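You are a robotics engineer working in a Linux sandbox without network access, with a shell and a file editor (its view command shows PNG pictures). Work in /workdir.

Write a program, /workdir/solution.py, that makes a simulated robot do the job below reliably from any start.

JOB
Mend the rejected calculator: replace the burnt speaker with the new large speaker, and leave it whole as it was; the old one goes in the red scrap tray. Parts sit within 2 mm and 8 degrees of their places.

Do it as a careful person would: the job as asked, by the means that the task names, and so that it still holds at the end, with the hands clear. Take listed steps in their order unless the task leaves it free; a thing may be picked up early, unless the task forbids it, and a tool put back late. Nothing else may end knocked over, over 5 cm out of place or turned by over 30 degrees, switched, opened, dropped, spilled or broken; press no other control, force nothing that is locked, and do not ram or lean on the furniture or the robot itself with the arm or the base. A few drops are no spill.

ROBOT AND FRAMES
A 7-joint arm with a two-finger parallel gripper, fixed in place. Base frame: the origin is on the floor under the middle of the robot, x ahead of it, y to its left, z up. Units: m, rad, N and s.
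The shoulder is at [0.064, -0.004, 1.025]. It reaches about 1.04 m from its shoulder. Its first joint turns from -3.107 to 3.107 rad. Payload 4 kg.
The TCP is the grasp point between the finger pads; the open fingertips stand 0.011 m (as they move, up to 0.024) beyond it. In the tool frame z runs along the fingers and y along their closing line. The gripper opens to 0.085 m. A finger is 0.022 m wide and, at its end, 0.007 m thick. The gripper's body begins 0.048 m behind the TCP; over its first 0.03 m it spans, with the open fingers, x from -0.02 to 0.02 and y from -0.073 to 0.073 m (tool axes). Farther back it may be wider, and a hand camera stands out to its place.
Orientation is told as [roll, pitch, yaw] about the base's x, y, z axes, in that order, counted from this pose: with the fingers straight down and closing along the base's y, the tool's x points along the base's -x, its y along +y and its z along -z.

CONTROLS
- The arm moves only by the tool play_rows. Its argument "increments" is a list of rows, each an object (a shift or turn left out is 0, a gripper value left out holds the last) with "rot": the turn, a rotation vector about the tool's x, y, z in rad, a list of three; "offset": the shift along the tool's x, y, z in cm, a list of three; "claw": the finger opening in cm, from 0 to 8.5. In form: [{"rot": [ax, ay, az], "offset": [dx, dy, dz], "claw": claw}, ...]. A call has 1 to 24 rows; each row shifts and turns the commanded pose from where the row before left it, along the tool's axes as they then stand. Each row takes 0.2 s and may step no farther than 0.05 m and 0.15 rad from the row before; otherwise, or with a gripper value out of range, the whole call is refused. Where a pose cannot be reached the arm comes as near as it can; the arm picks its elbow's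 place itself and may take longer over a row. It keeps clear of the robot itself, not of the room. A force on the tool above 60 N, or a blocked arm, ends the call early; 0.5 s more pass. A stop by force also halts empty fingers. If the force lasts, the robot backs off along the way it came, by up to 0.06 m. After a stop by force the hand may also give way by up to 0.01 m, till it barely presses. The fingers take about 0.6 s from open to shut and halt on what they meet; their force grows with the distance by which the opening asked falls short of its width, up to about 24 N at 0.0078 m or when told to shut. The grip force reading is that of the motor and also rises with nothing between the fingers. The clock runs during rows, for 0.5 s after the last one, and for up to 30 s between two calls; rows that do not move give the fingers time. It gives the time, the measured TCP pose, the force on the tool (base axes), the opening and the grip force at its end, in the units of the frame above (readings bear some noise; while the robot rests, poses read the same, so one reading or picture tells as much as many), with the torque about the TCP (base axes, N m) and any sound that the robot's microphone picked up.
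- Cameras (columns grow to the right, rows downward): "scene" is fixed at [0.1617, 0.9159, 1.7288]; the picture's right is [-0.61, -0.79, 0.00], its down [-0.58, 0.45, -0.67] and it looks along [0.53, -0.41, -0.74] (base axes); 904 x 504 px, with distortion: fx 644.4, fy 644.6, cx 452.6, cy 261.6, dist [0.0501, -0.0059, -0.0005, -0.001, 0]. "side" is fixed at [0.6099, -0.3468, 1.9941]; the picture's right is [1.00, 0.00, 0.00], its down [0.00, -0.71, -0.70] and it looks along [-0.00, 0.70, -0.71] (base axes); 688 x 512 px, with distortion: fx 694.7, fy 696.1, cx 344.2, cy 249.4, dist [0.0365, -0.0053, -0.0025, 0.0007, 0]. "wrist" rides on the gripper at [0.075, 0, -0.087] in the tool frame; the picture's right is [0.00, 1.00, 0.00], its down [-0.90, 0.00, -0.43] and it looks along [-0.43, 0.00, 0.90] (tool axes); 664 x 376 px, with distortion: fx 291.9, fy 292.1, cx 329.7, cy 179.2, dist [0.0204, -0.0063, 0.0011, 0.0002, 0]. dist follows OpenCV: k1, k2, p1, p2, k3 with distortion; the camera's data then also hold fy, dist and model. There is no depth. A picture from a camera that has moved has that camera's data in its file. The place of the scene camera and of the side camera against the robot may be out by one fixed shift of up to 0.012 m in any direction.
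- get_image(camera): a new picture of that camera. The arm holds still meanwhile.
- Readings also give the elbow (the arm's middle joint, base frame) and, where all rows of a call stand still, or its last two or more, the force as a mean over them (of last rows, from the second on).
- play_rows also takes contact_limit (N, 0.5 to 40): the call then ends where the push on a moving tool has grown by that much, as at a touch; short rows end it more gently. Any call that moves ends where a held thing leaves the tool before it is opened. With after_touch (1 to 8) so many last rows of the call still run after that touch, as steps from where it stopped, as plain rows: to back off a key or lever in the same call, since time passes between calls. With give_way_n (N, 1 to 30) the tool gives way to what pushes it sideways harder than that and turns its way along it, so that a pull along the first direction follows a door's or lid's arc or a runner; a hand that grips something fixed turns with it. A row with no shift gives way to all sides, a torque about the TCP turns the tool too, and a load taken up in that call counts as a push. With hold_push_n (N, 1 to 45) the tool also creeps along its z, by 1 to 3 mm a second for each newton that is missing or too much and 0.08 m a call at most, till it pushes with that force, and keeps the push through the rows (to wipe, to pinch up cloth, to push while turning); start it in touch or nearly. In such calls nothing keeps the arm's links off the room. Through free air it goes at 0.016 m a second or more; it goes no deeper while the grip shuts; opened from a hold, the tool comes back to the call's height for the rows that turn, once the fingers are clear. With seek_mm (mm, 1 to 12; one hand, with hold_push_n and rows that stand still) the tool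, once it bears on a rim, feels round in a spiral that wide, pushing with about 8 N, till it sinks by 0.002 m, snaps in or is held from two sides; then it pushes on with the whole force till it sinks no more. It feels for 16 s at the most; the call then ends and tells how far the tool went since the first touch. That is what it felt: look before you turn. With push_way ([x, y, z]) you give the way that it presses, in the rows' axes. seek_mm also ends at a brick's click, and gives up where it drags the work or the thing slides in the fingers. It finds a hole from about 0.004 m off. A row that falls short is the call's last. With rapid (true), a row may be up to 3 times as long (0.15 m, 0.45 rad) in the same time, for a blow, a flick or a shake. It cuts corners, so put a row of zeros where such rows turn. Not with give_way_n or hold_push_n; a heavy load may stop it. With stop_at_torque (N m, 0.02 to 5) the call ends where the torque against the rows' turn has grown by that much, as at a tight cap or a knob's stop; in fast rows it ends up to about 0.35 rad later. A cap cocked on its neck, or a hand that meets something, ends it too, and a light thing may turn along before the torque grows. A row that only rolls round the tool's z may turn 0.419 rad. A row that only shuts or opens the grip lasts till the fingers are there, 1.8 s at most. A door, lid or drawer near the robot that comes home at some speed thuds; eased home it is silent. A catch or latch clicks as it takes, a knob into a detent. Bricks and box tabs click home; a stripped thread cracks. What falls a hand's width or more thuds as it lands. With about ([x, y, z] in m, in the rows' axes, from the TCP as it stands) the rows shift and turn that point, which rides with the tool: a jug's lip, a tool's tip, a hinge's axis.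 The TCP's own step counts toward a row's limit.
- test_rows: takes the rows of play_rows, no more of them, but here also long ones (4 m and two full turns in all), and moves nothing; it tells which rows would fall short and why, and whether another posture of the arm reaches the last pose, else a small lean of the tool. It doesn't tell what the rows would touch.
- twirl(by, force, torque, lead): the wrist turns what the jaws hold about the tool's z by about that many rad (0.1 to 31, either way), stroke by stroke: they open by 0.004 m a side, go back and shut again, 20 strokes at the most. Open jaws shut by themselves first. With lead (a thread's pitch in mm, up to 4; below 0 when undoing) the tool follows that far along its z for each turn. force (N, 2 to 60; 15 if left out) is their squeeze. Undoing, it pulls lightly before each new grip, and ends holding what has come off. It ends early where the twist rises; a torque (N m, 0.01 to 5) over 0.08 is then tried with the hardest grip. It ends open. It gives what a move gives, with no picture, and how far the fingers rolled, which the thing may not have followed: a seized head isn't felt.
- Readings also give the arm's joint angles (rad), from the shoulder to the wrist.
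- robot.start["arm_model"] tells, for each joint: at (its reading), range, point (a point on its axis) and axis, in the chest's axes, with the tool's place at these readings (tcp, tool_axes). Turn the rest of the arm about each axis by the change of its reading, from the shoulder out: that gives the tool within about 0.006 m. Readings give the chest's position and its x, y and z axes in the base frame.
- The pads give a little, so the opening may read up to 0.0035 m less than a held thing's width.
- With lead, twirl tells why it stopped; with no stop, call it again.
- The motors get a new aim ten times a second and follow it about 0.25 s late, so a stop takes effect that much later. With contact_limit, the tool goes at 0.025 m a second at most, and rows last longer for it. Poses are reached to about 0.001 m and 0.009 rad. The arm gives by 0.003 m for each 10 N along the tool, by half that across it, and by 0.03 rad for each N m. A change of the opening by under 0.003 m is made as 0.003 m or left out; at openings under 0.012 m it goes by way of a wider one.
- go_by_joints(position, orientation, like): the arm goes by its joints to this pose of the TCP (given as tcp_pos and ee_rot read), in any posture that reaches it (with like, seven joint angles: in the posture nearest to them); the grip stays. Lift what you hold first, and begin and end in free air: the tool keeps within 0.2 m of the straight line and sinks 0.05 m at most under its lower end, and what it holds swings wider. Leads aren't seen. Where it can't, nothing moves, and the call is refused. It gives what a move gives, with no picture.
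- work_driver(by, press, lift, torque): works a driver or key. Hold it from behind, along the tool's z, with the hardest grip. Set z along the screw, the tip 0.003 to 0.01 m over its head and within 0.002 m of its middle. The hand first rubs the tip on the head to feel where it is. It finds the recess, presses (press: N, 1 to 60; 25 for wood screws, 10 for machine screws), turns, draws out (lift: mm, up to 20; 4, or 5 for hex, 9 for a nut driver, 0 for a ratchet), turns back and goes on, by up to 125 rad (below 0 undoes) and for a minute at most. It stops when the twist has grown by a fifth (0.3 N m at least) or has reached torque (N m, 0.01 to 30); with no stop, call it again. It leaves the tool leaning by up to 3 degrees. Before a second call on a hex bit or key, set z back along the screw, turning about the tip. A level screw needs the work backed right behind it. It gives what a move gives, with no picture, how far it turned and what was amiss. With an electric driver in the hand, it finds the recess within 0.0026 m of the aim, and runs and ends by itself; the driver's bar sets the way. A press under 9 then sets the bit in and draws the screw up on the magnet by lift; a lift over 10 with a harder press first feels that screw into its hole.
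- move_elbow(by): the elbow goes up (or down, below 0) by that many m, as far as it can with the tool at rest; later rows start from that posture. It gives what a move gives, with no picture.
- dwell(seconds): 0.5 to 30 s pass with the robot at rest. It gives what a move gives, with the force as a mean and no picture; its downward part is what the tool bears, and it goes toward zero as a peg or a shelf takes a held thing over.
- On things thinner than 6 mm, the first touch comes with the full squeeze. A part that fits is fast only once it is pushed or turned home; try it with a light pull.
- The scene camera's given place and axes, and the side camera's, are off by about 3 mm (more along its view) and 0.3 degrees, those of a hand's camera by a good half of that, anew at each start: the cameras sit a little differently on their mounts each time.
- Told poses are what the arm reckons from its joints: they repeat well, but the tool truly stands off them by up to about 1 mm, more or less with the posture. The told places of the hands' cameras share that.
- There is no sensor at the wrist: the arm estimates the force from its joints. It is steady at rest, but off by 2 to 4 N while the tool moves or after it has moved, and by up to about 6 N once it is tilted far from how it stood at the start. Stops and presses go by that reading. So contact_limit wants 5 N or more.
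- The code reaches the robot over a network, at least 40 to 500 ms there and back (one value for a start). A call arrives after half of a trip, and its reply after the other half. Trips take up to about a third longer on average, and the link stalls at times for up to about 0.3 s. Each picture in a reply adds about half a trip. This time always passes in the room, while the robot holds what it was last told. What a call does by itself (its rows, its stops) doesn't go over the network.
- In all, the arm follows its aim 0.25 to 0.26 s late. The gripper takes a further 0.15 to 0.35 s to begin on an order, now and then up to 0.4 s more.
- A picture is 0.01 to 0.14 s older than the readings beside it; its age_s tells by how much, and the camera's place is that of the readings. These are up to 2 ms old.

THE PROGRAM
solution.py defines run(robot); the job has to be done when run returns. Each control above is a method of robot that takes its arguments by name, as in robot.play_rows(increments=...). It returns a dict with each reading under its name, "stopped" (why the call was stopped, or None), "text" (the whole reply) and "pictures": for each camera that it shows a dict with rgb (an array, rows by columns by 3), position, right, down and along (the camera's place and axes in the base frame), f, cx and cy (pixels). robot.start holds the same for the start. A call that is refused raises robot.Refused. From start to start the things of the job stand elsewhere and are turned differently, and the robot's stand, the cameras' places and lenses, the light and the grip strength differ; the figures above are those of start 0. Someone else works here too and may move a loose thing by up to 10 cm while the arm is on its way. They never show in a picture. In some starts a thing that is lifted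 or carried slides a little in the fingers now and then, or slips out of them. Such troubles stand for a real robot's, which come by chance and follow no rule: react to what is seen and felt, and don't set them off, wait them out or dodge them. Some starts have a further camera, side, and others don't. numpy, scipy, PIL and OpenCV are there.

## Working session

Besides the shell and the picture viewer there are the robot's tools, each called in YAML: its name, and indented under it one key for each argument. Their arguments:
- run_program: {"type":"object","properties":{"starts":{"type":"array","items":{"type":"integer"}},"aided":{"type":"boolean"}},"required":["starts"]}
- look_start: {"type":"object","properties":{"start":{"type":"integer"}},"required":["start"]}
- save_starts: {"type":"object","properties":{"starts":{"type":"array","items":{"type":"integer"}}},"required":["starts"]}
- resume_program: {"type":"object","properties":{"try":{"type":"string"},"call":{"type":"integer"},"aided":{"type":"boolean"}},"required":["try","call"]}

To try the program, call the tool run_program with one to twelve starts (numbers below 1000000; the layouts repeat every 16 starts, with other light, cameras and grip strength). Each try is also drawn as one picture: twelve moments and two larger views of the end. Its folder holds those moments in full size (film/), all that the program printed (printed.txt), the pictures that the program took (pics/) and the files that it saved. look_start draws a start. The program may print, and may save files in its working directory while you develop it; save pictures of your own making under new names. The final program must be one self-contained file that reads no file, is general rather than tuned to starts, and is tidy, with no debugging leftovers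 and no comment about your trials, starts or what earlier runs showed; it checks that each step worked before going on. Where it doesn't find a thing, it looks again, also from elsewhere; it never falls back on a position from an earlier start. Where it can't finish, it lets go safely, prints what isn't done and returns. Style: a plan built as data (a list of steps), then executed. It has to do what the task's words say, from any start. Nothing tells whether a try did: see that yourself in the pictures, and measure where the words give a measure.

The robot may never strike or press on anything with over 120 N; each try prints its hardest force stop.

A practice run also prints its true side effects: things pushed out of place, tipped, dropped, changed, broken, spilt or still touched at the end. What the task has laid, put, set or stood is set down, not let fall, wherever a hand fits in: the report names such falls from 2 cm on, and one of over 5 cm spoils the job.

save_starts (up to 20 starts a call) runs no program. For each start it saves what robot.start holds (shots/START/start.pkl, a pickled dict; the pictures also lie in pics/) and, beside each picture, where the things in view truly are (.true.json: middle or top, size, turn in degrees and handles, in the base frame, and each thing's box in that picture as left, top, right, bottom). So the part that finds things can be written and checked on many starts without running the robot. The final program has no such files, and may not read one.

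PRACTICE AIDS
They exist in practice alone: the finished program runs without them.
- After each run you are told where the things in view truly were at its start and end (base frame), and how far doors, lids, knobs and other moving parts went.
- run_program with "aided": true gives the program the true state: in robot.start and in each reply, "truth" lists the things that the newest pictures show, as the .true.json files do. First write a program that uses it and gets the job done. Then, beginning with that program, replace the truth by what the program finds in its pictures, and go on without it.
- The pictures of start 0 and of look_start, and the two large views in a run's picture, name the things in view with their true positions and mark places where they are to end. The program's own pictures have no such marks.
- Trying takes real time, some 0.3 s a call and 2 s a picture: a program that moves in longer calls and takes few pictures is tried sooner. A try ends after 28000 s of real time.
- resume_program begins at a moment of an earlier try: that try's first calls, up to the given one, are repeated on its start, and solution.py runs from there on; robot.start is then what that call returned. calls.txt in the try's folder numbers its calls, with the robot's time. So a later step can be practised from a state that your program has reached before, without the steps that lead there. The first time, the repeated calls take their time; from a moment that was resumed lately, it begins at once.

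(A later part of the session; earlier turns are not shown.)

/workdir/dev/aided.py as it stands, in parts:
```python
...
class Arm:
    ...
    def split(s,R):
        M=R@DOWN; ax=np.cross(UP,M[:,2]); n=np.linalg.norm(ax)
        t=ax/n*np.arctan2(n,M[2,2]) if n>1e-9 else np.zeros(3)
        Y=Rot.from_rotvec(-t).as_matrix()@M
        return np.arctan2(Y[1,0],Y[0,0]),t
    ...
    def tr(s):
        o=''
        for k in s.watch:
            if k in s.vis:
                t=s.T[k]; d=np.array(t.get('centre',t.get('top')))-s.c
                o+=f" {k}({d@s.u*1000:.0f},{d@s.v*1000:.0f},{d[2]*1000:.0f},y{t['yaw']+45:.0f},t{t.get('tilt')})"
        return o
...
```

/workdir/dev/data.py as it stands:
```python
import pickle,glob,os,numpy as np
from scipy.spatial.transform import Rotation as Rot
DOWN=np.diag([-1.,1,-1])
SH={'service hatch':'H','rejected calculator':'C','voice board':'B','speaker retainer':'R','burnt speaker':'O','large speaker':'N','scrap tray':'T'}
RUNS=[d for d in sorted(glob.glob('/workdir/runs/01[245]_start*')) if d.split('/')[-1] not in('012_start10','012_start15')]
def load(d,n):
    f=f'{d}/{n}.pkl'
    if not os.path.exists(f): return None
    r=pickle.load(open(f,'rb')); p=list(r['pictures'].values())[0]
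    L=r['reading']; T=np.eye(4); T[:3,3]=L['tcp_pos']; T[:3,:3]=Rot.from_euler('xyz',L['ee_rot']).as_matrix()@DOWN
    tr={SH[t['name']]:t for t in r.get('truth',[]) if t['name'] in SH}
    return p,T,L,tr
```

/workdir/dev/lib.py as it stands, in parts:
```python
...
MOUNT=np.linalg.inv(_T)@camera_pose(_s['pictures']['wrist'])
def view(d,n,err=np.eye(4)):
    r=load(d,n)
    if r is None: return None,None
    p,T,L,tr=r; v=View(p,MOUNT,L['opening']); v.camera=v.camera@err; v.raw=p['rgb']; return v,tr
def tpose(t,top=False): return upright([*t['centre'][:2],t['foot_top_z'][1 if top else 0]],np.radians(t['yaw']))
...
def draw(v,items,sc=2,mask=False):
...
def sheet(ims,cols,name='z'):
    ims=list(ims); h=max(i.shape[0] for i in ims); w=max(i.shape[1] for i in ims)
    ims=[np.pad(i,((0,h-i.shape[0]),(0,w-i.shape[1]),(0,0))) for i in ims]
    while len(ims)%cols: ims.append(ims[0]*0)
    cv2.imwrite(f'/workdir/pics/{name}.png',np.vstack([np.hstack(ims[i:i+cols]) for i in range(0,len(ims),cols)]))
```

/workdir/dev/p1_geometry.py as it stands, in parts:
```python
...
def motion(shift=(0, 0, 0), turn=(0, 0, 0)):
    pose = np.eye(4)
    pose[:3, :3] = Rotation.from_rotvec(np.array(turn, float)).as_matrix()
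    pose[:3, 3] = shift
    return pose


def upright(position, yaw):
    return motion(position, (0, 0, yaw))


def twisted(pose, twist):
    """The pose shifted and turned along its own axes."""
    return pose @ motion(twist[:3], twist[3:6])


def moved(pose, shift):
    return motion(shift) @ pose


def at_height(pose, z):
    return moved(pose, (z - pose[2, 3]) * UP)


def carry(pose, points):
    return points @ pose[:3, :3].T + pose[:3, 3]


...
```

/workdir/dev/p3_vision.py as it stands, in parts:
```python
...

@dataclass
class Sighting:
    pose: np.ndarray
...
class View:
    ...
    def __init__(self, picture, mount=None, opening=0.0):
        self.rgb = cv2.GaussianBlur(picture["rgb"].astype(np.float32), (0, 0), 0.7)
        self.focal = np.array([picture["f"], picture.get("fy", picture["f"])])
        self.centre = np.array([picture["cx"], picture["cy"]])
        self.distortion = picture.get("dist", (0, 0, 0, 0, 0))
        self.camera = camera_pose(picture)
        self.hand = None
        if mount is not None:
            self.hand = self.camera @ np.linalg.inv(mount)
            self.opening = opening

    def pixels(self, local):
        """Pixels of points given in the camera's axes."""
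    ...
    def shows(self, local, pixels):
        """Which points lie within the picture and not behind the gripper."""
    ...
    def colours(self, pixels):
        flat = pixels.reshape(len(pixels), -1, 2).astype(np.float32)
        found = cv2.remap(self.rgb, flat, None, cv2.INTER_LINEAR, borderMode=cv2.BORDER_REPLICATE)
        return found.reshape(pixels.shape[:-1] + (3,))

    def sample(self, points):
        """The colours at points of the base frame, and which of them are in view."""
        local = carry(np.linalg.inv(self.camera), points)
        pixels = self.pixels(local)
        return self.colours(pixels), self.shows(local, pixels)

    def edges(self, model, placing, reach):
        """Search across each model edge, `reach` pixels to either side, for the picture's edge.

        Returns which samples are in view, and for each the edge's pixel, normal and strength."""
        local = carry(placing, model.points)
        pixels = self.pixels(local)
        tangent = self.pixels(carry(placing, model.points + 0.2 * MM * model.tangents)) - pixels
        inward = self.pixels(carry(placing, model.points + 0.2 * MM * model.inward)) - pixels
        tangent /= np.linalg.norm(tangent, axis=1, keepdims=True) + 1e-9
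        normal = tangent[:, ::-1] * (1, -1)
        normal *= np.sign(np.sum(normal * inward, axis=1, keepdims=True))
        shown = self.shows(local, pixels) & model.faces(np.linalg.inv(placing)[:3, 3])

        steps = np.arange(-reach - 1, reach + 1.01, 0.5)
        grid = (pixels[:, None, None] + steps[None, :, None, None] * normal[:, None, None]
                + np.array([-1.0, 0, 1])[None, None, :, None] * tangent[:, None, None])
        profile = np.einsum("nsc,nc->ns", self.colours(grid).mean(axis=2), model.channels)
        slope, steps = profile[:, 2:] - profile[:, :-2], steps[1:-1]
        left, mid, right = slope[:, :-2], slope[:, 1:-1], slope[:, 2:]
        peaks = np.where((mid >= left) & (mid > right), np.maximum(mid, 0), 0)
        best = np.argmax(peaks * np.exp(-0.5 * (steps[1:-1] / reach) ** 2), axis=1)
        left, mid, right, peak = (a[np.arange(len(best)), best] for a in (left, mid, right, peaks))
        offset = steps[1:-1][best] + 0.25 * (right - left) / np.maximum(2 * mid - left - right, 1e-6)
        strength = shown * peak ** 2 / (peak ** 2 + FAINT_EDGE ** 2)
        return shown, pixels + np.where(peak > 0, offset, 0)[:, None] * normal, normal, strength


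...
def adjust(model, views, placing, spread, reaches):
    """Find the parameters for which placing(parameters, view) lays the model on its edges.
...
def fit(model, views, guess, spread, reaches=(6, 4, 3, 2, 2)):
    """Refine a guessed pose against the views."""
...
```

```bash
cd /workdir/dev && python3 - <<'E'
s=open('p3_vision.py').read()
s=s.replace('''self.rgb = cv2.GaussianBlur(picture["rgb"].astype(np.float32), (0, 0), 0.7)''','''self.rgb = cv2.GaussianBlur((picture["rgb"] / np.float32(255)) ** GAMMA, (0, 0), 0.7)''')
s=s.replace('''        profile = np.einsum("nsc,nc->ns", self.colours(grid).mean(axis=2), model.channels)
''','''        colours = self.colours(grid).mean(axis=2)
        to_grey_levels = 255 / GAMMA * (colours.mean(axis=(1, 2)) + 0.004) ** (1 / GAMMA - 1)
        profile = np.einsum("nsc,nc,n->ns", colours, model.channels, to_grey_levels)
''')
s=s.replace('''        return self.colours(pixels), self.shows(local, pixels)''','''        return 255 * self.colours(pixels) ** (1 / GAMMA), self.shows(local, pixels)''')
s=s.replace("@dataclass\nclass Sighting","GAMMA = 2.2             # edges are located in linear light, where blur does not shift them\nFAINT_EDGE = 3.0        # grey levels per pixel\n\n\n@dataclass\nclass Sighting")
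open('p3_vision.py','w').write(s)
E
cat > p2_models.py <<'E'
# ---------------------------------------------------------------- what the things look like

# Colour channels in which the inside of an outline is brighter than its outside.
LIGHT = np.array([1, 1, 1]) / 3
DARK = -LIGHT
GREEN = np.array([-0.2, 1.0, -0.8])
RED = np.array([1.0, -1, 0])
BROWN = np.array([1.0, -0.3, -0.7])
SILVER = np.array([0.6, -0.2, 0.4])

# Plates that stand in for the gripper's outline (tool frame): x, z from, z to, and y from and
# to, counted outwards from a finger's pad.
GRIPPER_SHAPE = np.array([
    (12, -18, 25, -1, 9), (0, -18, 25, -1, 9), (-12, -18, 25, -1, 9),
    (6, -22, 10, 0, 16), (0, -22, 10, 0, 16),
    (12, -80, -15, -2, 22), (10, -80, -27, -2, 44), (10, -80, -36, -2, 90),
    (20, -200, -56, -80, 80)]) * MM


def box(length, width, z, channel, centre=(0, 0), step=2.5, foot=False):
    """Edge samples round a level rectangle (mm): rows of point, inward, channel and facing.

    The edges of a foot show only where the side wall above them faces the camera."""
    rows = []
    for inward, depth, side in (((1, 0), length, width), ((-1, 0), length, width),
                                ((0, 1), width, length), ((0, -1), width, length)):
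        inward = np.array(inward)
        facing = (*-inward, 0) if foot else UP
        count = max(1, round(side / step))
        for along in ((np.arange(count) + 0.5) / count - 0.5) * side:
            point = centre - depth / 2 * inward + along * inward[::-1]
            rows.append([*point, z, *inward, 0, *channel, *facing])
    return np.array(rows)


def ring(diameter, z, channel, centre=(0, 0), step=2.0, foot=False):
    angles = np.linspace(0, 2 * np.pi, round(np.pi * diameter / step), endpoint=False)
    return np.array([[*(centre + diameter / 2 * out), z, *-out, 0, *channel, *((*out, 0) if foot else UP)]
                     for out in np.stack([np.cos(angles), np.sin(angles)], 1)])


def turned(outline, angle):
    rows = outline.reshape(-1, 4, 3).copy()
    rows[:, (0, 1, 3)] = carry(upright((0, 0, 0), angle), rows[:, (0, 1, 3)])
    return rows.reshape(-1, 12)


def windows(channel):
    return [turned(box(4.2, 4.2, 4, channel, (13.2, 0), step=4), k * np.pi / 4) for k in range(8)]


class Model:
    """The edges of a thing; `level` is the height of the face that is searched for first."""

    def __init__(self, level, *outlines):
        self.outlines = outlines
        self.points, self.inward, self.channels, self.facing = np.split(np.concatenate(outlines), 4, axis=1)
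        self.points = self.points * MM
        self.tangents = np.cross(UP, self.inward)
        self.level = level * MM
        self.radius = np.hypot(*self.points[:, :2].T).max()

    def faces(self, eye):
        return np.sum((eye - self.points) * self.facing, axis=1) > 0


CASE_EDGES = [box(150, 125, 0, DARK, step=4), box(80, 17, 0, LIGHT, (0, -50.5))]
CASE = Model(0, *CASE_EDGES)
SHUT_CASE = Model(0, *CASE_EDGES, box(109, 71, 0, LIGHT, step=4))
MODELS = dict(
H=Model(4, box(109, 71, 4, LIGHT), box(50, 12, 16, LIGHT, step=6)),
B=Model(2.5, box(98, 36, 2.5, GREEN), box(32, 16, 10, SILVER, step=4),
        *(box(3.5, 4.2, 2.5, BROWN, (x, y), step=4) for x in range(-30, 31, 6) for y in (-14, 14)),
        *(box(10, 8, 2.5, -GREEN, (x, 0), step=4) for x in (-27, 27)),
        *(ring(5, 2.5, -GREEN, (x, 0)) for x in (-43, 43))),
R=Model(10, box(68, 28, 10, LIGHT, step=2), ring(20, 10, DARK), *(ring(5, 10, DARK, (x, 0)) for x in (-28, 28))),
N=Model(4, ring(36, 4, GREEN), ring(18, 14, SILVER), *windows(-GREEN)),
O=Model(4, ring(36, 4, BROWN), ring(18, 14, BROWN), *windows(-BROWN)),
T=Model(25, box(110, 90, 25, RED, step=4)))
E
cat > t4.py <<'E'
from lib import *
cal={}
for d in RUNS:
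    vs=[view(d,n) for n in('c0','c1','c2')]; G=tpose(vs[0][1]['C'],True); vs=[v for v,_ in vs]
    pl=lambda x,v: np.linalg.inv(twisted(v.camera,x[6:]))@twisted(G,x)
    x,m,s=adjust(SHUT_CASE,vs,pl,[.01,.01,.01,.003,.003,.05,.002,.002,.002,.003,.003,.003],(10,8,6,4,3,2,2))
    dz=-x[2]; C=moved(twisted(G,x),dz*UP); err=np.linalg.inv(MOUNT)@motion((0,0,-dz))@MOUNT@motion(x[6:9],x[9:])
    cal[d]=(C,err)
    o=[]
    for n in('s0','c0','c1','c2','H0','H1'):
        v=view(d,n,err)[0]; S=fit(SHUT_CASE,[v],C,[.003,.003,.005,.003,.003,.02]); o.append((np.linalg.inv(C)@S.pose)[:3,3]*1000)
    print(d[-7:],round(m,2),round(dz*1000,1),*np.round(o,1))
pickle.dump(cal,open('cal.pkl','wb'))
E
python3 t4.py
```

```text
_start1 0.88 3.1 [ 0.1 -0.6 -0.2] [-0.   0.  -0.1] [0.  0.  0.1] [-0.1 -0.  -0.1] [-0.   0.3  0.1] [-0.2  0.1  0.1]
start11 0.87 3.1 [-0.   0.1  0.2] [-0.  0.  0.] [0.  0.  0.1] [-0.2 -0.  -0.2] [-0.   0.3  0.2] [-0.1  0.   0.1]
start12 0.85 4.7 [-0.4 -0.1 -0.4] [ 0.1 -0.  -0.2] [0.  0.1 0.1] [-0.1 -0.  -0.2] [-0.2  0.   0.2] [-0.2  0.2  0.1]
_start7 0.88 0.2 [-0.2 -0.  -0.3] [-0.  0.  0.] [-0.1  0.   0.1] [ 0.1 -0.  -0.2] [-0.2  0.2 -0.1] [-0.1 -0.3  0.1]
start10 0.82 6.4 [-1.2 -0.  -0.2] [-0.  -0.   0.1] [ 0.1  0.  -0.1] [-0.5 -0.1 -0.2] [-0.3 -0.2 -0.1] [-0.2  0.5  0.1]
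start15 0.88 4.5 [0.5 0.1 0. ] [-0.1  0.  -0.3] [ 0.2 -0.   0.3] [ 0.   0.1 -0.2] [0.6 0.5 0. ] [ 0.   0.6 -0.1]
_start2 0.87 -1.3 [-0.1  0.  -0.2] [ 0.1 -0.  -0.2] [0.  0.1 0.2] [-0.1 -0.  -0.1] [-0.1  0.1  0. ] [-0.3  0.5  0.2]
_start3 0.87 -3.2 [ 0.1 -0.1 -0.6] [-0.   0.1  0.1] [-0.1 -0.1  0. ] [ 0.1 -0.  -0.1] [-0.2 -0.1  0. ] [-0.1 -0.3 -0.1]
_start4 0.88 1.9 [-0.1 -0.6 -0.1] [ 0.  -0.  -0.2] [0.  0.1 0.1] [-0.  0. -0.] [ 0.1 -0.2 -0.2] [ 0.  -0.3 -0.1]
_start8 0.84 1.2 [ 0.  -0.1 -0.7] [ 0.2 -0.1 -0.1] [0.1 0.1 0.1] [-0.4 -0.  -0.2] [ 0.5 -0.  -0. ] [ 0.4 -0.1 -0. ]
start13 0.87 2.4 [ 0.1  0.  -0.1] [ 0.2 -0.  -0. ] [-0.   0.2  0.1] [-0.2 -0.1 -0.2] [0.1 0.1 0.2] [ 0.5 -0.3  0.1]
start14 0.9 0.1 [ 0.2 -0.2  0. ] [-0.   0.  -0.1] [-0.   0.   0.1] [ 0.1  0.  -0.1] [ 0.2 -0.1  0.2] [-0.2 -0.1  0.2]
start16 0.89 2.7 [ 0.5 -1.4 -0.2] [-0.1 -0.  -0.3] [0.1 0.  0.1] [-0.   0.1 -0.1] [ 0.3 -0.3  0.2] [ 0.4  0.2 -0. ]
start17 0.87 3.0 [ 0.1 -0.4 -0.2] [-0.1 -0.  -0.2] [ 0.1 -0.1  0. ] [0.1 0.1 0.1] [ 0.6 -0.1 -0.1] [ 0.6 -0.1  0.1]
start27 0.86 1.4 [-0.4 -0.3 -0.6] [-0.  -0.1 -0. ] [ 0.1  0.  -0. ] [-0.2  0.   0.1] [ 0.2 -0.1  0.2] [0.4 0.2 0.1]
_start5 0.86 2.8 [-0.4 -0.3 -0.5] [-0.1 -0.1 -0.4] [0.3 0.  0.2] [-0.2  0.1  0.1] [ 0.1  0.2 -0.3] [ 0.1 -0.1  0. ]
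_start6 0.85 2.9 [ 0.1 -0.3 -0.5] [ 0.   0.1 -0.1] [-0.  -0.   0.1] [0.3 0.  0. ] [-0.1 -0.  -0.1] [-0.1 -0.2  0.2]
_start9 0.87 3.0 [ 0.4 -0.  -0.6] [ 0.  -0.  -0.3] [0.  0.1 0.3] [-0.   0.  -0.3] [ 0.3 -0.  -0.1] [ 0.  -0.3 -0.1]
```

```bash
cd /workdir/dev && cat > t5.py <<'E'
from lib import *
import collections
cal=pickle.load(open('cal.pkl','rb'))
NAMES={'H':['H0','H1','H2','H3','H4','H6','H7'],'B':['B0','B1','B2','B3','B4','B6','B7'],'R':['R0','R1','R2','R3','R4','R6','R7'],'N':['N0','N1','N2','N3','N4'],'O':['O0','O1','O2','O4'],'T':['O3','O4','s2','s0']}
ims=[]
for k in (sys.argv[1] if len(sys.argv)>1 else NAMES):
    M=MODELS[k]; grp=np.concatenate([[i]*len(o) for i,o in enumerate(M.outlines)])
    G=collections.defaultdict(list)
    for n in NAMES[k]:
        o=[]
        for d in RUNS:
            C,err=cal[d]; v,tr=view(d,n,err)
            if v is None or k not in tr or tr[k]['tilt']>2: continue
            g=tpose(tr[k]); 
            if n in('H0','B0','R0','O0'): g=at_height(C,g[2,3])
            S=fit(M,[v],g,[.003,.003,.003,.02,.02,.03]); E=np.linalg.inv(g)@S.pose
            o.append([*E[:3,3]*1000,*Rot.from_matrix(E[:3,:3]).as_rotvec()/DEG,S.match,S.seen])
            if d==RUNS[3]: ims.append(draw(v,[(M,S.pose)],2)[60:620,440:890] if k!='T' else draw(v,[(M,S.pose)],2)[0:560,400:1100])
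            P=np.linalg.inv(v.camera)@S.pose; sh,e,nn,st=v.edges(M,P,2.5); px=v.pixels(carry(P,M.points)); sc=np.sum((v.pixels(carry(P,M.points+MM*M.inward))-px)*nn,1)
            off=-np.sum((e-px)*nn,1)/sc
            for i in range(len(M.outlines)):
                for dirn in((-1,0),(1,0),(0,-1),(0,1)):
                    m=(grp==i)&(st>.5)&(-M.inward[:,:2]@dirn>0.7)
                    if m.any(): G[i,dirn].append(np.median(off[m]))
        o=np.array(o); print(n,len(o),'mean',o.mean(0),'sd',o.std(0)[:6],'minmatch',o[:,6].min().round(2))
    for i in range(len(M.outlines)):
        if k=='B' and 4<=i<=21: continue
        print('  grp',i,M.outlines[i][:,:3].mean(0),np.array([np.median(G[i,dd]) if G[i,dd] else np.nan for dd in((-1,0),(1,0),(0,-1),(0,1))]))
pickle.dump(ims,open('/tmp/ims.pkl','wb'))
E
python3 t5.py
```

```text
H0 18 mean [ 0.38 -0.14 -0.52  0.14 -0.21 -0.04  0.87  0.76] sd [0.26 0.19 0.14 0.2  0.1  0.05] minmatch 0.82
H1 18 mean [ 0.31 -0.23 -0.34  0.13 -0.12  0.06  0.94  0.63] sd [0.58 0.58 0.1  0.16 0.12 0.15] minmatch 0.92
H2 18 mean [-0.48 -0.99  1.52  0.29  0.7  -0.07  0.76  0.66] sd [0.43 0.7  0.88 0.27 0.52 0.22] minmatch 0.67
H3 18 mean [ 0.17 -0.13  0.1   0.   -0.09  0.11  0.93  0.63] sd [0.55 0.57 0.39 0.28 0.24 0.27] minmatch 0.9
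H4 18 mean [ 0.36 -0.17 -0.73 -0.15 -0.36  0.08  0.93  0.77] sd [0.55 0.71 0.19 0.16 0.1  0.31] minmatch 0.89
H6 14 mean [ 0.62 -0.05 -0.66 -0.15 -0.32 -0.03  0.89  0.76] sd [1.11 0.62 0.21 0.18 0.12 0.31] minmatch 0.84
H7 14 mean [ 0.07 -0.19  0.02  0.46 -0.34 -0.04  0.93  0.64] sd [0.65 0.67 0.38 0.17 0.18 0.19] minmatch 0.89
  grp 0 [0. 0. 4.] [ 0.    0.01 -0.   -0.  ]
  grp 1 [ 0.  0. 16.] [-0.59 -0.05 -0.37 -0.25]
B0 18 mean [ 0.76  0.31 -0.74 -0.05 -0.48 -0.01  0.89  0.94] sd [0.28 0.22 0.19 0.09 0.13 0.05] minmatch 0.85
B1 18 mean [ 0.67 -0.2  -0.23 -0.01 -0.43  0.06  0.84  0.49] sd [0.59 0.71 0.18 0.1  0.12 0.14] minmatch 0.8
B2 18 mean [ 0.31  0.02  0.43  0.33 -0.33  0.02  0.86  0.49] sd [0.67 0.58 0.31 0.18 0.11 0.16] minmatch 0.81
B3 18 mean [ 0.28  0.12  0.74  0.19 -0.46  0.04  0.84  0.49] sd [0.6  0.62 0.37 0.14 0.24 0.25] minmatch 0.77
B4 18 mean [ 0.7  -0.08 -0.66  0.09 -0.58  0.09  0.84  1.  ] sd [0.64 0.68 0.22 0.2  0.16 0.25] minmatch 0.76
B6 14 mean [ 0.76  0.   -0.38 -0.02 -0.55 -0.03  0.84  0.92] sd [0.79 0.63 0.2  0.14 0.12 0.28] minmatch 0.74
B7 14 mean [ 0.11 -0.27  0.19  0.19 -0.38  0.02  0.88  0.5 ] sd [0.7  0.7  0.29 0.1  0.22 0.2 ] minmatch 0.84
  grp 0 [0.  0.  2.5] [ 0.04 -0.05 -0.06 -0.09]
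  grp 1 [ 0.  0. 10.] [-0.13 -0.04 -0.2  -0.25]
  grp 2 [-30.  -14.    2.5] [-0.28 -0.31  0.01 -0.31]
  grp 3 [-30.   14.    2.5] [-0.28 -0.32 -0.29  0.04]
  grp 22 [ 30.  -14.    2.5] [-0.69  0.13 -0.02 -0.31]
  grp 23 [30.  14.   2.5] [-0.63  0.11 -0.31 -0.02]
  grp 24 [-27.    0.    2.5] [0.18 0.5  0.21 0.22]
  grp 25 [27.   0.   2.5] [-0.26  1.21  0.17  0.24]
  grp 26 [-43.   -0.    2.5] [0.41 0.09 0.26 0.3 ]
  grp 27 [43.  -0.   2.5] [-0.05  0.29  0.06  0.16]
R0 18 mean [ 1.54  0.31 -1.33 -0.01 -0.89  0.04  0.99  1.  ] sd [0.52 0.25 0.66 0.12 0.28 0.12] minmatch 0.96
R1 18 mean [ 1.61 -0.13 -0.56  0.08 -0.94  0.19  0.82  0.85] sd [0.82 0.61 0.7  0.13 0.31 0.16] minmatch 0.76
R2 18 mean [-0.06 -0.1   0.65  0.24 -0.27  0.09  0.83  0.86] sd [0.68 0.55 0.36 0.21 0.18 0.19] minmatch 0.76
R3 18 mean [ 0.45  0.15  0.51  0.   -0.31  0.02  0.79  0.85] sd [0.61 0.62 0.42 0.16 0.28 0.23] minmatch 0.7
R4 18 mean [ 0.73 -0.1  -0.49  0.05 -0.61  0.11  1.    1.  ] sd [0.63 0.66 0.45 0.13 0.23 0.31] minmatch 0.99
R6 17 mean [ 0.64 -0.06 -0.2   0.05 -0.63  0.06  0.98  1.  ] sd [0.67 0.63 0.37 0.13 0.27 0.3 ] minmatch 0.95
R7 17 mean [ 0.57 -0.03  0.31  0.12 -0.87  0.2   0.82  0.85] sd [0.59 0.72 0.39 0.25 0.45 0.3 ] minmatch 0.77
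  grp 0 [ 0.  0. 10.] [ 0.07 -0.04 -0.13 -0.1 ]
  grp 1 [-0.  0. 10.] [-0.14  0.44  0.04  0.06]
  grp 2 [-28.  -0.  10.] [0.05 0.04 0.11 0.07]
  grp 3 [28. -0. 10.] [-0.23  0.51  0.11  0.04]
N0 17 mean [ 0.14 -0.31 -0.87  0.02  0.06 -0.    0.93  1.  ] sd [0.85 0.92 0.39 0.18 0.26 0.11] minmatch 0.84
N1 17 mean [ 0.04 -0.26 -0.33  0.01  0.09 -0.    0.88  1.  ] sd [0.7  0.88 0.35 0.2  0.27 0.18] minmatch 0.74
N2 17 mean [ 0.06 -0.3   1.04  0.11  0.12  0.01  0.67  0.52] sd [0.58 0.79 0.72 0.36 0.4  0.22] minmatch 0.39
N3 17 mean [ 0.02 -0.47  1.19  0.06  0.1  -0.02  0.71  0.51] sd [0.52 0.32 0.43 0.27 0.34 0.19] minmatch 0.65
N4 12 mean [ 0.24 -0.38 -1.27  0.02  0.08  0.04  0.9   1.  ] sd [1.   0.65 0.28 0.2  0.23 0.1 ] minmatch 0.86
  grp 0 [-0. -0.  4.] [ 0.02 -0.01  0.    0.01]
  grp 1 [ 0. -0. 14.] [-0.23 -0.15 -0.21 -0.2 ]
  grp 2 [13.2  0.   4. ] [0.1  0.53 0.31 0.28]
  grp 3 [9.33 9.33 4.  ] [0.19 0.45 0.21 0.4 ]
  grp 4 [ 0.  13.2  4. ] [0.29 0.32 0.06 0.49]
  grp 5 [-9.33  9.33  4.  ] [0.41 0.23 0.22 0.38]
  grp 6 [-13.2   0.    4. ] [0.47 0.09 0.28 0.26]
  grp 7 [-9.33 -9.33  4.  ] [0.36 0.21 0.39 0.18]
  grp 8 [ -0.  -13.2   4. ] [0.26 0.32 0.5  0.02]
  grp 9 [ 9.33 -9.33  4.  ] [0.21 0.44 0.41 0.21]
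O0 18 mean [ 1.49  0.17 -1.86 -0.    0.48 -0.19  0.72  1.  ] sd [0.34 0.76 0.21 0.12 0.14 0.21] minmatch 0.65
O1 18 mean [ 0.78 -0.05 -0.38  0.06  0.39  0.01  0.45  0.51] sd [0.61 0.64 0.43 0.07 0.14 0.18] minmatch 0.31
O2 18 mean [-0.41 -0.1   1.36  0.01 -0.14 -0.02  0.4   0.52] sd [1.05 0.74 1.15 0.15 0.27 0.28] minmatch 0.31
O4 17 mean [ 1.66 -0.15 -2.33 -0.04  0.36 -0.08  0.39  1.  ] sd [0.62 0.66 0.23 0.05 0.07 0.15] minmatch 0.36
  grp 0 [-0. -0.  4.] [ 0.01 -0.   -0.03 -0.02]
  grp 1 [ 0. -0. 14.] [-0.07  0.01 -0.23 -0.18]
  grp 2 [13.2  0.   4. ] [ 0.34 -0.45  0.76  0.8 ]
  grp 3 [9.33 9.33 4.  ] [-0.55  0.33 -0.65  0.61]
  grp 4 [ 0.  13.2  4. ] [0.38 0.42 0.11 0.62]
  grp 5 [-9.33  9.33  4.  ] [0.43 0.22 0.23 0.5 ]
  grp 6 [-13.2   0.    4. ] [0.52 0.19 0.32 0.26]
  grp 7 [-9.33 -9.33  4.  ] [0.45 0.26 0.57 0.2 ]
  grp 8 [ -0.  -13.2   4. ] [0.33 0.41 0.71 0.08]
  grp 9 [ 9.33 -9.33  4.  ] [-0.43  0.22  0.55 -0.6 ]
O3 17 mean [ 0.1  -0.18  0.21  0.04 -0.33 -0.12  0.84  0.8 ] sd [0.77 0.69 0.32 0.44 0.38 0.33] minmatch 0.79
O4 17 mean [ 0.03 -0.18  0.29 -0.04 -0.36 -0.12  0.84  0.81] sd [0.74 0.71 0.31 0.43 0.41 0.31] minmatch 0.77
s2 18 mean [-0.09 -0.42 -0.1   0.02 -0.1  -0.05  0.89  1.  ] sd [0.94 0.85 1.06 0.2  0.21 0.34] minmatch 0.88
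s0 18 mean [-0.4  -0.24  1.09  0.03 -0.21 -0.08  0.91  0.99] sd [1.04 0.86 0.6  0.24 0.2  0.29] minmatch 0.85
  grp 0 [ 0.  0. 25.] [-0.    0.03 -0.    0.01]
```

```bash
cd /workdir/dev && cat > t6.py <<'E'
from lib import *
import collections
cal=pickle.load(open('cal.pkl','rb'))
Z={'H':-4,'B':-14,'R':-26,'O':-30,'N':-30}
NAMES={'H':['H0','H1','H4'],'B':['B0','B1','B4'],'R':['R0','R1','R9','R4','R6'],'O':['O0','O1'],'N':['N4','N1']}
for k in (sys.argv[1] if len(sys.argv)>1 else NAMES):
    M=MODELS[k]; grp=np.concatenate([[i]*len(o) for i,o in enumerate(M.outlines)])
    for n in NAMES[k]:
        G=collections.defaultdict(list)
        for d in RUNS:
            C,err=cal[d]; v,tr=view(d,n,err)
            if v is None or k not in tr or tr[k]['tilt']>2: continue
            if n[1] in '019' and n!='N1' or n=='N4':
                g=fit(CASE,[v],C,[.003,.003,.001,.002,.002,.02]).pose@motion((0,0,Z[k]*MM))
                if k=='N': g=g@upright((0,0,0),np.radians(tr[k]['yaw']+45))
                if k in 'NO': g=fit(M,[v],g,[.003,.003,1e-6,1e-6,1e-6,.02]).pose
            else: g=fit(M,[v],tpose(tr[k]),[.003,.003,1e-6,1e-6,1e-6,.02]).pose
            P=np.linalg.inv(v.camera)@g; sh,e,nn,st=v.edges(M,P,3); px=v.pixels(carry(P,M.points)); sc=np.sum((v.pixels(carry(P,M.points+MM*M.inward))-px)*nn,1)
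            off=-np.sum((e-px)*nn,1)/sc
            inw=M.inward@(C[:3,:3].T@g[:3,:3]).T if k=='N' else M.inward
            for i in range(len(M.outlines)):
                for dirn in((-1,0),(1,0),(0,-1),(0,1)):
                    m=(grp==i)&(st>.5)&(-inw[:,:2]@dirn>0.7)
                    if m.any(): G[i,dirn].append(np.median(off[m]))
        for i in range(len(M.outlines)):
            if k=='B' and 3<=i<=22 or k in 'NO' and i>1 and i not in (4,6): continue
            print(n,'grp',i,M.outlines[i][:,:3].mean(0),np.array([np.median(G[i,dd]) if G[i,dd] else np.nan for dd in((-1,0),(1,0),(0,-1),(0,1))]))
E
python3 t6.py
```

```text
H0 grp 0 [0. 0. 4.] [-0.36  0.14 -0.02 -0.35]
H0 grp 1 [ 0.  0. 16.] [-0.75   nan -0.31 -0.67]
H1 grp 0 [0. 0. 4.] [-0.35  0.1  -0.   -0.3 ]
H1 grp 1 [ 0.  0. 16.] [-0.66   nan -0.   -0.53]
H4 grp 0 [0. 0. 4.] [-0.02 -0.11 -0.17 -0.21]
H4 grp 1 [ 0.  0. 16.] [-0.53 -0.4  -0.48 -0.59]
B0 grp 0 [0.  0.  2.5] [-0.64  0.43 -0.04 -0.43]
B0 grp 1 [ 0.  0. 10.] [-0.48  0.26  0.01 -0.26]
B0 grp 2 [-30.  -14.    2.5] [-0.72 -0.01  0.05 -0.41]
B0 grp 23 [30.  14.   2.5] [-1.23  0.67 -0.13 -0.33]
B0 grp 24 [-27.    0.    2.5] [-0.2   0.85  0.39  0.08]
B0 grp 25 [27.   0.   2.5] [-0.75  1.67  0.43  0.05]
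B0 grp 26 [-43.   -0.    2.5] [-0.02  0.6   0.48  0.2 ]
B0 grp 27 [43.  -0.   2.5] [-0.56  1.15  0.41 -0.12]
B1 grp 0 [0.  0.  2.5] [-0.63  0.7   0.04 -0.33]
B1 grp 1 [ 0.  0. 10.] [-0.52  0.47 -0.09 -0.39]
B1 grp 2 [-30.  -14.    2.5] [-0.69  0.11  0.16 -0.39]
B1 grp 23 [30.  14.   2.5] [nan nan nan nan]
B1 grp 24 [-27.    0.    2.5] [-0.33  0.97  0.29  0.06]
B1 grp 25 [27.   0.   2.5] [-1.4   1.95  0.34  0.01]
B1 grp 26 [-43.   -0.    2.5] [0.03 0.55 0.54 0.23]
B1 grp 27 [43.  -0.   2.5] [-0.69  1.07  0.41 -0.12]
B4 grp 0 [0.  0.  2.5] [ 0.02  0.   -0.43 -0.33]
B4 grp 1 [ 0.  0. 10.] [-0.02 -0.22 -0.22 -0.28]
B4 grp 2 [-30.  -14.    2.5] [-0.25 -0.38 -0.1  -0.29]
B4 grp 23 [30.  14.   2.5] [-0.45  0.12 -0.17  0.1 ]
B4 grp 24 [-27.    0.    2.5] [0.31 0.25 0.27 0.23]
B4 grp 25 [27.   0.   2.5] [-0.06  0.89  0.28  0.31]
B4 grp 26 [-43.   -0.    2.5] [ 0.43 -0.06  0.14  0.23]
B4 grp 27 [43.  -0.   2.5] [-0.05  0.29  0.03  0.08]
R0 grp 0 [ 0.  0. 10.] [-1.09  0.85 -0.17 -0.33]
R0 grp 1 [-0.  0. 10.] [-0.59  1.02  0.3   0.16]
R0 grp 2 [-28.  -0.  10.] [-0.33  0.63  0.22  0.01]
R0 grp 3 [28. -0. 10.] [-0.98  0.87  0.08 -0.32]
R1 grp 0 [ 0.  0. 10.] [-0.43  1.31 -0.21 -0.42]
R1 grp 1 [-0.  0. 10.] [-0.78  1.46  0.13 -0.09]
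R1 grp 2 [-28.  -0.  10.] [-0.39  0.54  0.26 -0.03]
R1 grp 3 [28. -0. 10.] [-1.24  1.35 -0.14 -0.35]
R9 grp 0 [ 0.  0. 10.] [-1.34  1.04 -0.15 -0.36]
R9 grp 1 [-0.  0. 10.] [-0.7   1.27  0.45  0.21]
R9 grp 2 [-28.  -0.  10.] [-0.5   0.76  0.17 -0.06]
R9 grp 3 [28. -0. 10.] [-1.12  0.97 -0.01 -0.48]
R4 grp 0 [ 0.  0. 10.] [ 0.13  0.05 -0.19 -0.13]
R4 grp 1 [-0.  0. 10.] [-0.04  0.2   0.11  0.06]
R4 grp 2 [-28.  -0.  10.] [ 0.15 -0.01  0.15  0.04]
R4 grp 3 [28. -0. 10.] [-0.27  0.47  0.1   0.03]
R6 grp 0 [ 0.  0. 10.] [ 0.28  0.08 -0.11 -0.11]
R6 grp 1 [-0.  0. 10.] [-0.03  0.29  0.13  0.11]
R6 grp 2 [-28.  -0.  10.] [ 0.19 -0.01  0.11  0.06]
R6 grp 3 [28. -0. 10.] [-0.31  0.71  0.18 -0.02]
O0 grp 0 [-0. -0.  4.] [-0.1  -0.42 -0.27 -0.25]
O0 grp 1 [ 0. -0. 14.] [-0.35 -0.32 -0.36 -0.33]
O0 grp 4 [ 0.  13.2  4. ] [0.36 0.35 0.29 0.47]
O0 grp 6 [-13.2   0.    4. ] [0.56 0.1  0.29 0.31]
O1 grp 0 [-0. -0.  4.] [-0.06 -0.38   nan  0.03]
O1 grp 1 [ 0. -0. 14.] [ 0.    0.46 -0.53  0.06]
O1 grp 4 [ 0.  13.2  4. ] [nan nan nan nan]
O1 grp 6 [-13.2   0.    4. ] [0.44 0.33 0.06 0.44]
N4 grp 0 [-0. -0.  4.] [-0.12 -0.26 -0.24 -0.18]
N4 grp 1 [ 0. -0. 14.] [-0.41 -0.25 -0.31 -0.24]
N4 grp 4 [ 0.  13.2  4. ] [0.34 0.27 0.21 0.41]
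N4 grp 6 [-13.2   0.    4. ] [0.34 0.27 0.12 0.39]
N1 grp 0 [-0. -0.  4.] [-0.01 -0.09 -0.06 -0.06]
N1 grp 1 [ 0. -0. 14.] [-0.3  -0.05 -0.15 -0.17]
N1 grp 4 [ 0.  13.2  4. ] [0.26 0.43 0.23 0.29]
N1 grp 6 [-13.2   0.    4. ] [0.33 0.23 0.25 0.28]
```

```bash
cd /workdir/dev && cat > t7.py <<'E'
from lib import *
import warnings; warnings.simplefilter('ignore')
cal=pickle.load(open('cal.pkl','rb'))
M=Model(0,box(150,125,0,DARK,step=8),box(80,17,0,LIGHT,(0,-50.5),step=8))
HM=Model(0,box(108.7,70.7,0,LIGHT))
for n in ('c0','c2','H0','H1'):
    R=[]
    for d in RUNS:
        C,err=cal[d]; v,tr=view(d,n,err)
        g=fit(HM,[v],C,[.003,.003,1e-6,1e-6,1e-6,.02]).pose
        P=np.linalg.inv(v.camera)@g; sh,e,nn,st=v.edges(M,P,3); px=v.pixels(carry(P,M.points)); sc=np.sum((v.pixels(carry(P,M.points+MM*M.inward))-px)*nn,1)
        R.append(np.where(st>.5,-np.sum((e-px)*nn,1)/sc,np.nan))
    R=np.array(R); m=np.nanmedian(R,0); m[np.isnan(R).mean(0)>.5]=np.nan; sd=np.nanstd(R,0); print(n)
    i=0
    for name,c in (('-u',16),('+u',16),('-v',19),('+v',19),('L-u',2),('L+u',2),('L-v',10),('L+v',10)):
        print(' ',name,' '.join('%5.2f'%x for x in m[i:i+c]).replace('  nan','    .'),' sd %.2f'%np.nanmedian(sd[i:i+c])); i+=c
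E
python3 t7.py
```

```text
c0
  -u  0.19  0.21  0.25  1.07  1.03  1.01  1.05  1.10  1.09  1.10  0.99  1.00  1.12  0.41  0.33  0.24  sd 0.32
  +u  0.02     .     .  0.01 -0.03  0.01 -0.00 -0.00 -0.02  0.03  0.06  0.03  0.03  0.07  0.01  0.03  sd 0.17
  -v     .     .     .  0.08  0.11  0.08  0.04  0.06  0.10  0.11  0.07     .  0.06     .  0.08     .     .  0.04 -0.04  sd 0.11
  +v     .     .     .     .  0.12     .  0.19     .  0.15  0.11  0.17  0.16  0.11  0.19  0.08  0.15     .     .     .  sd 0.10
  L-u  0.03 -0.02  sd 0.14
  L+u  0.39  0.35  sd 0.17
  L-v -0.25 -0.24 -0.19 -0.24 -0.22 -0.26 -0.20 -0.21 -0.20 -0.23  sd 0.11
  L+v  0.28  0.28  0.30  0.30  0.29  0.29  0.31  0.29  0.27  0.33  sd 0.10
c2
  -u     .     .     . -0.06 -0.03 -0.04 -0.02 -0.01  0.01  0.02  0.05  0.06  0.09 -0.03 -0.02 -0.00  sd 0.21
  +u  0.28  0.34  0.36  1.07  1.00  1.01  1.04  1.06  1.02  1.00  0.98  0.99  0.91  0.33  0.32  0.27  sd 0.20
  -v     .     .     .     .  0.14     .  0.19     .  0.09  0.12  0.09  0.11  0.14  0.13  0.10  0.13     .     .     .  sd 0.09
  +v     .     .     .  0.11  0.15  0.13  0.07  0.13  0.15  0.06  0.13     .  0.10     .  0.10     .     .     . -0.24  sd 0.08
  L-u  0.33  0.38  sd 0.14
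  L+u  0.06  0.05  sd 0.11
  L-v -0.23 -0.19 -0.15 -0.23 -0.20 -0.19 -0.17 -0.17 -0.23 -0.19  sd 0.08
  L+v  0.26  0.25  0.28  0.26  0.28  0.27  0.27  0.27  0.20  0.26  sd 0.10
H0
  -u  0.19  0.23  0.27  0.55  1.04  1.00  1.10  1.06  1.04  1.08  1.02  1.00  0.41  0.45  0.34  0.33  sd 0.35
  +u     .     .     .     .     . -0.08 -0.16 -0.09 -0.09 -0.06 -0.04     .     .     .     .     .  sd 0.28
  -v     .     .     .  0.14  0.13  0.15  0.12  0.10  0.10  0.10  0.06  0.07  0.06  0.05  0.08     .     .     .     .  sd 0.10
  +v     .     .     .     .  0.19  0.23  0.18  0.17  0.20  0.18  0.18  0.18  0.19  0.18  0.16  0.17     .     .     .  sd 0.10
  L-u -0.06 -0.04  sd 0.10
  L+u     .  0.57  sd 0.20
  L-v -0.13 -0.19 -0.17 -0.19 -0.17 -0.19 -0.21 -0.20 -0.17 -0.18  sd 0.09
  L+v     .     .  0.30  0.25  0.27  0.23  0.27  0.24  0.26  0.26  sd 0.09
H1
  -u  0.38  0.27  0.24  0.10  0.15  0.17  0.29  0.20  0.31  0.30     .     .  0.35  0.36  0.40     .  sd 0.23
  +u     .     .     .     .     .     .     .  0.02  0.19     .     .     .     .     .     .     .  sd 0.34
  -v     .     .     .  0.12  0.12  0.10  0.07  0.11  0.10  0.09  0.07  0.08  0.09  0.10     .     .     .     .     .  sd 0.09
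  +v     .     .     .     .     .  0.15  0.16  0.17  0.15  0.18  0.15  0.16  0.17  0.17  0.21  0.17     .     .     .  sd 0.08
  L-u -0.06 -0.04  sd 0.12
  L+u     .     .  sd 1.34
  L-v -0.14 -0.16 -0.13 -0.09 -0.12 -0.10 -0.08 -0.08 -0.06     .  sd 0.08
  L+v     .     .  0.23  0.21  0.21  0.20  0.21  0.23  0.22  0.19  sd 0.07
```

```bash
cd /workdir/dev && python3 - <<'E'
s=open('p2_models.py').read()
i=s.index('CASE_EDGES =')
s=s[:i]+'''def case_outline():
    """Along the fixture's walls the rim only counts where it hides the gap between the two."""
    rows = box(150.2, 125.2, 0, DARK, step=3)
    walled = np.abs(rows[:, :2]).min(axis=1) < 49
    rows[walled, 9:] = rows[walled, 3:6] - 0.1 * UP
    return rows


CASE_EDGES = [case_outline(), box(80, 17, 0.6, LIGHT, (0, -50), step=2)]
CASE = Model(0, *CASE_EDGES)
SHUT_CASE = Model(0, *CASE_EDGES, box(108.8, 70.8, -0.1, LIGHT, step=3))
MODELS = dict(
H=Model(4, box(108.8, 70.8, 3.9, LIGHT), box(49, 11, 16, LIGHT, step=6)),
B=Model(2.5, box(97.9, 35.6, 2.2, GREEN), box(31.8, 15.6, 10, SILVER, step=4),
        *(box(3.1, 3.9, 2.6, BROWN, (x, y), step=4) for x in range(-30, 31, 6) for y in (-14.1, 14.1)),
        *(box(10.6, 8.4, 3, -GREEN, (x, 0), step=4) for x in (-27, 27)),
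        *(ring(5.3, 2.5, -GREEN, (x, 0)) for x in (-43.1, 43.1))),
R=Model(10, box(68.1, 27.8, 9.8, LIGHT, step=2), ring(20.2, 10.2, DARK), *(ring(5.2, 10.2, DARK, (x, 0)) for x in (-28.2, 28.2))),
N=Model(4, ring(35.8, 4, GREEN), ring(17.6, 14, SILVER), *windows(-GREEN)),
O=Model(4, ring(35.8, 4, BROWN), ring(17.6, 14, BROWN), *windows(-BROWN)),
T=Model(25, box(110, 90, 25, RED, step=4)))
'''
s=s.replace("box(4.2, 4.2, 4, channel, (13.2, 0), step=4)","box(4.8, 4.8, 4, channel, (13.35, 0), step=4)")
open('p2_models.py','w').write(s)
E
python3 t4.py | cut -c1-20 | head -3
cat > t8.py <<'E'
from lib import *
cal=pickle.load(open('cal.pkl','rb'))
Z={'H':-4,'B':-14,'R':-26,'O':-30,'N':-30}
for k,ns in {'H':['H0','H1','H9'],'B':['B0','B1','B9'],'R':['R0','R1','R9'],'O':['O0','O1'],'N':['N4']}.items():
  for n in ns:
    for sp in (.02,.002):
        o=[]
        for d in RUNS:
            C,err=cal[d]; v,tr=view(d,n,err)
            if v is None or k not in tr: continue
            Sc=fit(CASE,[v],C,[.003,.003,.001,.002,.002,.02]); g=Sc.pose@motion((0,0,Z[k]*MM))
            if k=='N': g=g@upright((0,0,0),np.radians(tr[k]['yaw']+45))
            S=fit(MODELS[k],[v],g,[.003,.003,.003,sp,sp,.03]); E=np.linalg.inv(Sc.pose@motion((0,0,Z[k]*MM)))@S.pose
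            o.append([*E[:3,3]*1000,*Rot.from_matrix(g[:3,:3].T@S.pose[:3,:3]).as_rotvec()/DEG,S.match,Sc.match])
        o=np.array(o); print(n,sp,'mean',o.mean(0),'sd',o.std(0)[:6],'minmatch',o[:,6:].min(0).round(2))
E
python3 t8.py
```

```text
_start1 0.92 3.2 [ 0
start11 0.93 3.2 [ 0
start12 0.91 4.8 [-0
H0 0.02 mean [ 0.27  0.03 -0.18 -0.06 -0.13 -0.02  0.92  0.9 ] sd [0.11 0.04 0.06 0.16 0.09 0.04] minmatch [0.9  0.89]
H0 0.002 mean [ 0.26  0.03 -0.14 -0.   -0.03 -0.01  0.92  0.9 ] sd [0.11 0.04 0.08 0.01 0.02 0.05] minmatch [0.9  0.89]
H1 0.02 mean [ 0.28  0.03 -0.05 -0.01 -0.06 -0.    0.93  0.81] sd [0.12 0.06 0.05 0.3  0.11 0.03] minmatch [0.91 0.79]
H1 0.002 mean [ 0.27  0.03 -0.05  0.   -0.01 -0.    0.93  0.81] sd [0.13 0.03 0.05 0.   0.02 0.03] minmatch [0.91 0.79]
H9 0.02 mean [ 0.29  0.02 -0.17 -0.   -0.09  0.02  0.91  0.9 ] sd [0.1  0.04 0.06 0.09 0.08 0.1 ] minmatch [0.89 0.9 ]
H9 0.002 mean [ 0.28  0.02 -0.14  0.   -0.02  0.01  0.91  0.9 ] sd [0.11 0.04 0.06 0.   0.02 0.11] minmatch [0.89 0.9 ]
B0 0.02 mean [ 0.54  0.02 -0.04 -0.17 -0.34 -0.01  0.93  0.9 ] sd [0.07 0.03 0.13 0.14 0.1  0.05] minmatch [0.91 0.9 ]
B0 0.002 mean [ 0.43  0.02  0.22 -0.01 -0.03  0.    0.93  0.9 ] sd [0.08 0.03 0.13 0.   0.01 0.05] minmatch [0.91 0.9 ]
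B1 0.02 mean [ 0.47  0.02  0.27 -0.06 -0.26  0.01  0.91  0.82] sd [0.08 0.03 0.09 0.1  0.1  0.04] minmatch [0.88 0.78]
B1 0.002 mean [ 0.39  0.02  0.41 -0.   -0.03  0.01  0.91  0.82] sd [0.08 0.03 0.11 0.   0.01 0.04] minmatch [0.88 0.78]
B9 0.02 mean [ 0.54  0.01  0.07 -0.15 -0.37 -0.01  0.94  0.9 ] sd [0.09 0.03 0.15 0.09 0.11 0.06] minmatch [0.92 0.9 ]
B9 0.002 mean [ 0.42  0.02  0.35 -0.   -0.03 -0.01  0.94  0.9 ] sd [0.1  0.03 0.14 0.   0.01 0.06] minmatch [0.92 0.9 ]
R0 0.02 mean [ 1.44  0.1  -0.95 -0.   -0.55  0.06  0.99  0.9 ] sd [0.38 0.08 0.69 0.11 0.26 0.09] minmatch [0.97 0.89]
R0 0.002 mean [ 1.18  0.09 -0.52 -0.   -0.01  0.07  0.99  0.9 ] sd [0.46 0.08 0.74 0.   0.01 0.09] minmatch [0.96 0.89]
R1 0.02 mean [ 1.69  0.09 -0.65  0.13 -0.81  0.17  0.87  0.81] sd [0.72 0.13 0.71 0.13 0.32 0.13] minmatch [0.81 0.78]
R1 0.002 mean [ 1.01  0.06  0.23  0.   -0.03  0.18  0.83  0.81] sd [0.89 0.13 0.9  0.   0.01 0.13] minmatch [0.78 0.78]
R9 0.02 mean [ 1.46  0.07 -0.71  0.08 -0.25 -0.03  0.97  0.9 ] sd [0.35 0.13 0.57 0.16 0.36 0.17] minmatch [0.95 0.88]
R9 0.002 mean [ 1.34  0.06 -0.51  0.   -0.01 -0.05  0.97  0.9 ] sd [0.43 0.13 0.58 0.   0.01 0.18] minmatch [0.9  0.88]
O0 0.02 mean [ 1.06 -0.02 -0.91 -0.1   0.51 -0.02  0.76  0.9 ] sd [0.11 0.55 0.17 0.11 0.12 0.14] minmatch [0.67 0.89]
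O0 0.002 mean [ 1.2  -0.01 -1.1  -0.    0.01  0.01  0.76  0.9 ] sd [0.11 0.54 0.19 0.   0.   0.15] minmatch [0.68 0.89]
O1 0.02 mean [ 0.96 -0.42 -0.46  0.11  0.1  -0.11  0.46  0.85] sd [0.18 0.37 0.37 0.07 0.12 0.14] minmatch [0.32 0.82]
O1 0.002 mean [ 1.02 -0.44 -0.55  0.    0.   -0.14  0.45  0.85] sd [0.23 0.38 0.4  0.   0.   0.15] minmatch [0.32 0.82]
N4 0.02 mean [ 0.91 -0.32 -0.14 -0.03 -0.47  0.06  0.89  0.9 ] sd [0.65 0.74 0.61 0.53 0.96 0.35] minmatch [0.66 0.89]
N4 0.002 mean [ 1.01 -0.31 -0.25 -0.   -0.    0.04  0.86  0.9 ] sd [0.59 0.7  0.6  0.01 0.01 0.4 ] minmatch [0.65 0.89]
```

```bash
cd /workdir/dev && cat > t9.py <<'E'
from lib import *
cal=pickle.load(open('cal.pkl','rb'))
ims=[]
for n in ('R0','R1'):
  for d in RUNS[:5]:
    C,err=cal[d]; v,tr=view(d,n,err)
    Sc=fit(CASE,[v],C,[.003,.003,.001,.002,.002,.02]); g=Sc.pose@motion((0,0,-26*MM))
    S=fit(MODELS['R'],[v],g,[.003,.003,.003,.02,.02,.03]); E=np.linalg.inv(g)@S.pose; print(n,E[:3,3]*1000)
    c=v.pixels(carry(np.linalg.inv(v.camera)@g,np.array([[0,0,.01]])))[0]*4
    im=draw(v,[(MODELS['R'],g)],4); ims.append(im[int(c[1])-380:int(c[1])+320,int(c[0])-190:int(c[0])+190])
sheet(ims,5)
E
python3 t9.py
```

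```text
R0 [ 1.56  0.19 -1.3 ]
R0 [ 0.83  0.08 -0.11]
R0 [ 1.43  0.08 -1.1 ]
R0 [ 1.48  0.05 -1.19]
R0 [ 1.72 -0.04 -1.06]
R1 [ 1.26  0.29 -0.35]
R1 [ 2.78  0.09 -1.77]
R1 [ 2.23  0.07 -1.19]
R1 [ 2.37  0.1  -1.47]
R1 [ 2.44 -0.04 -1.58]
```

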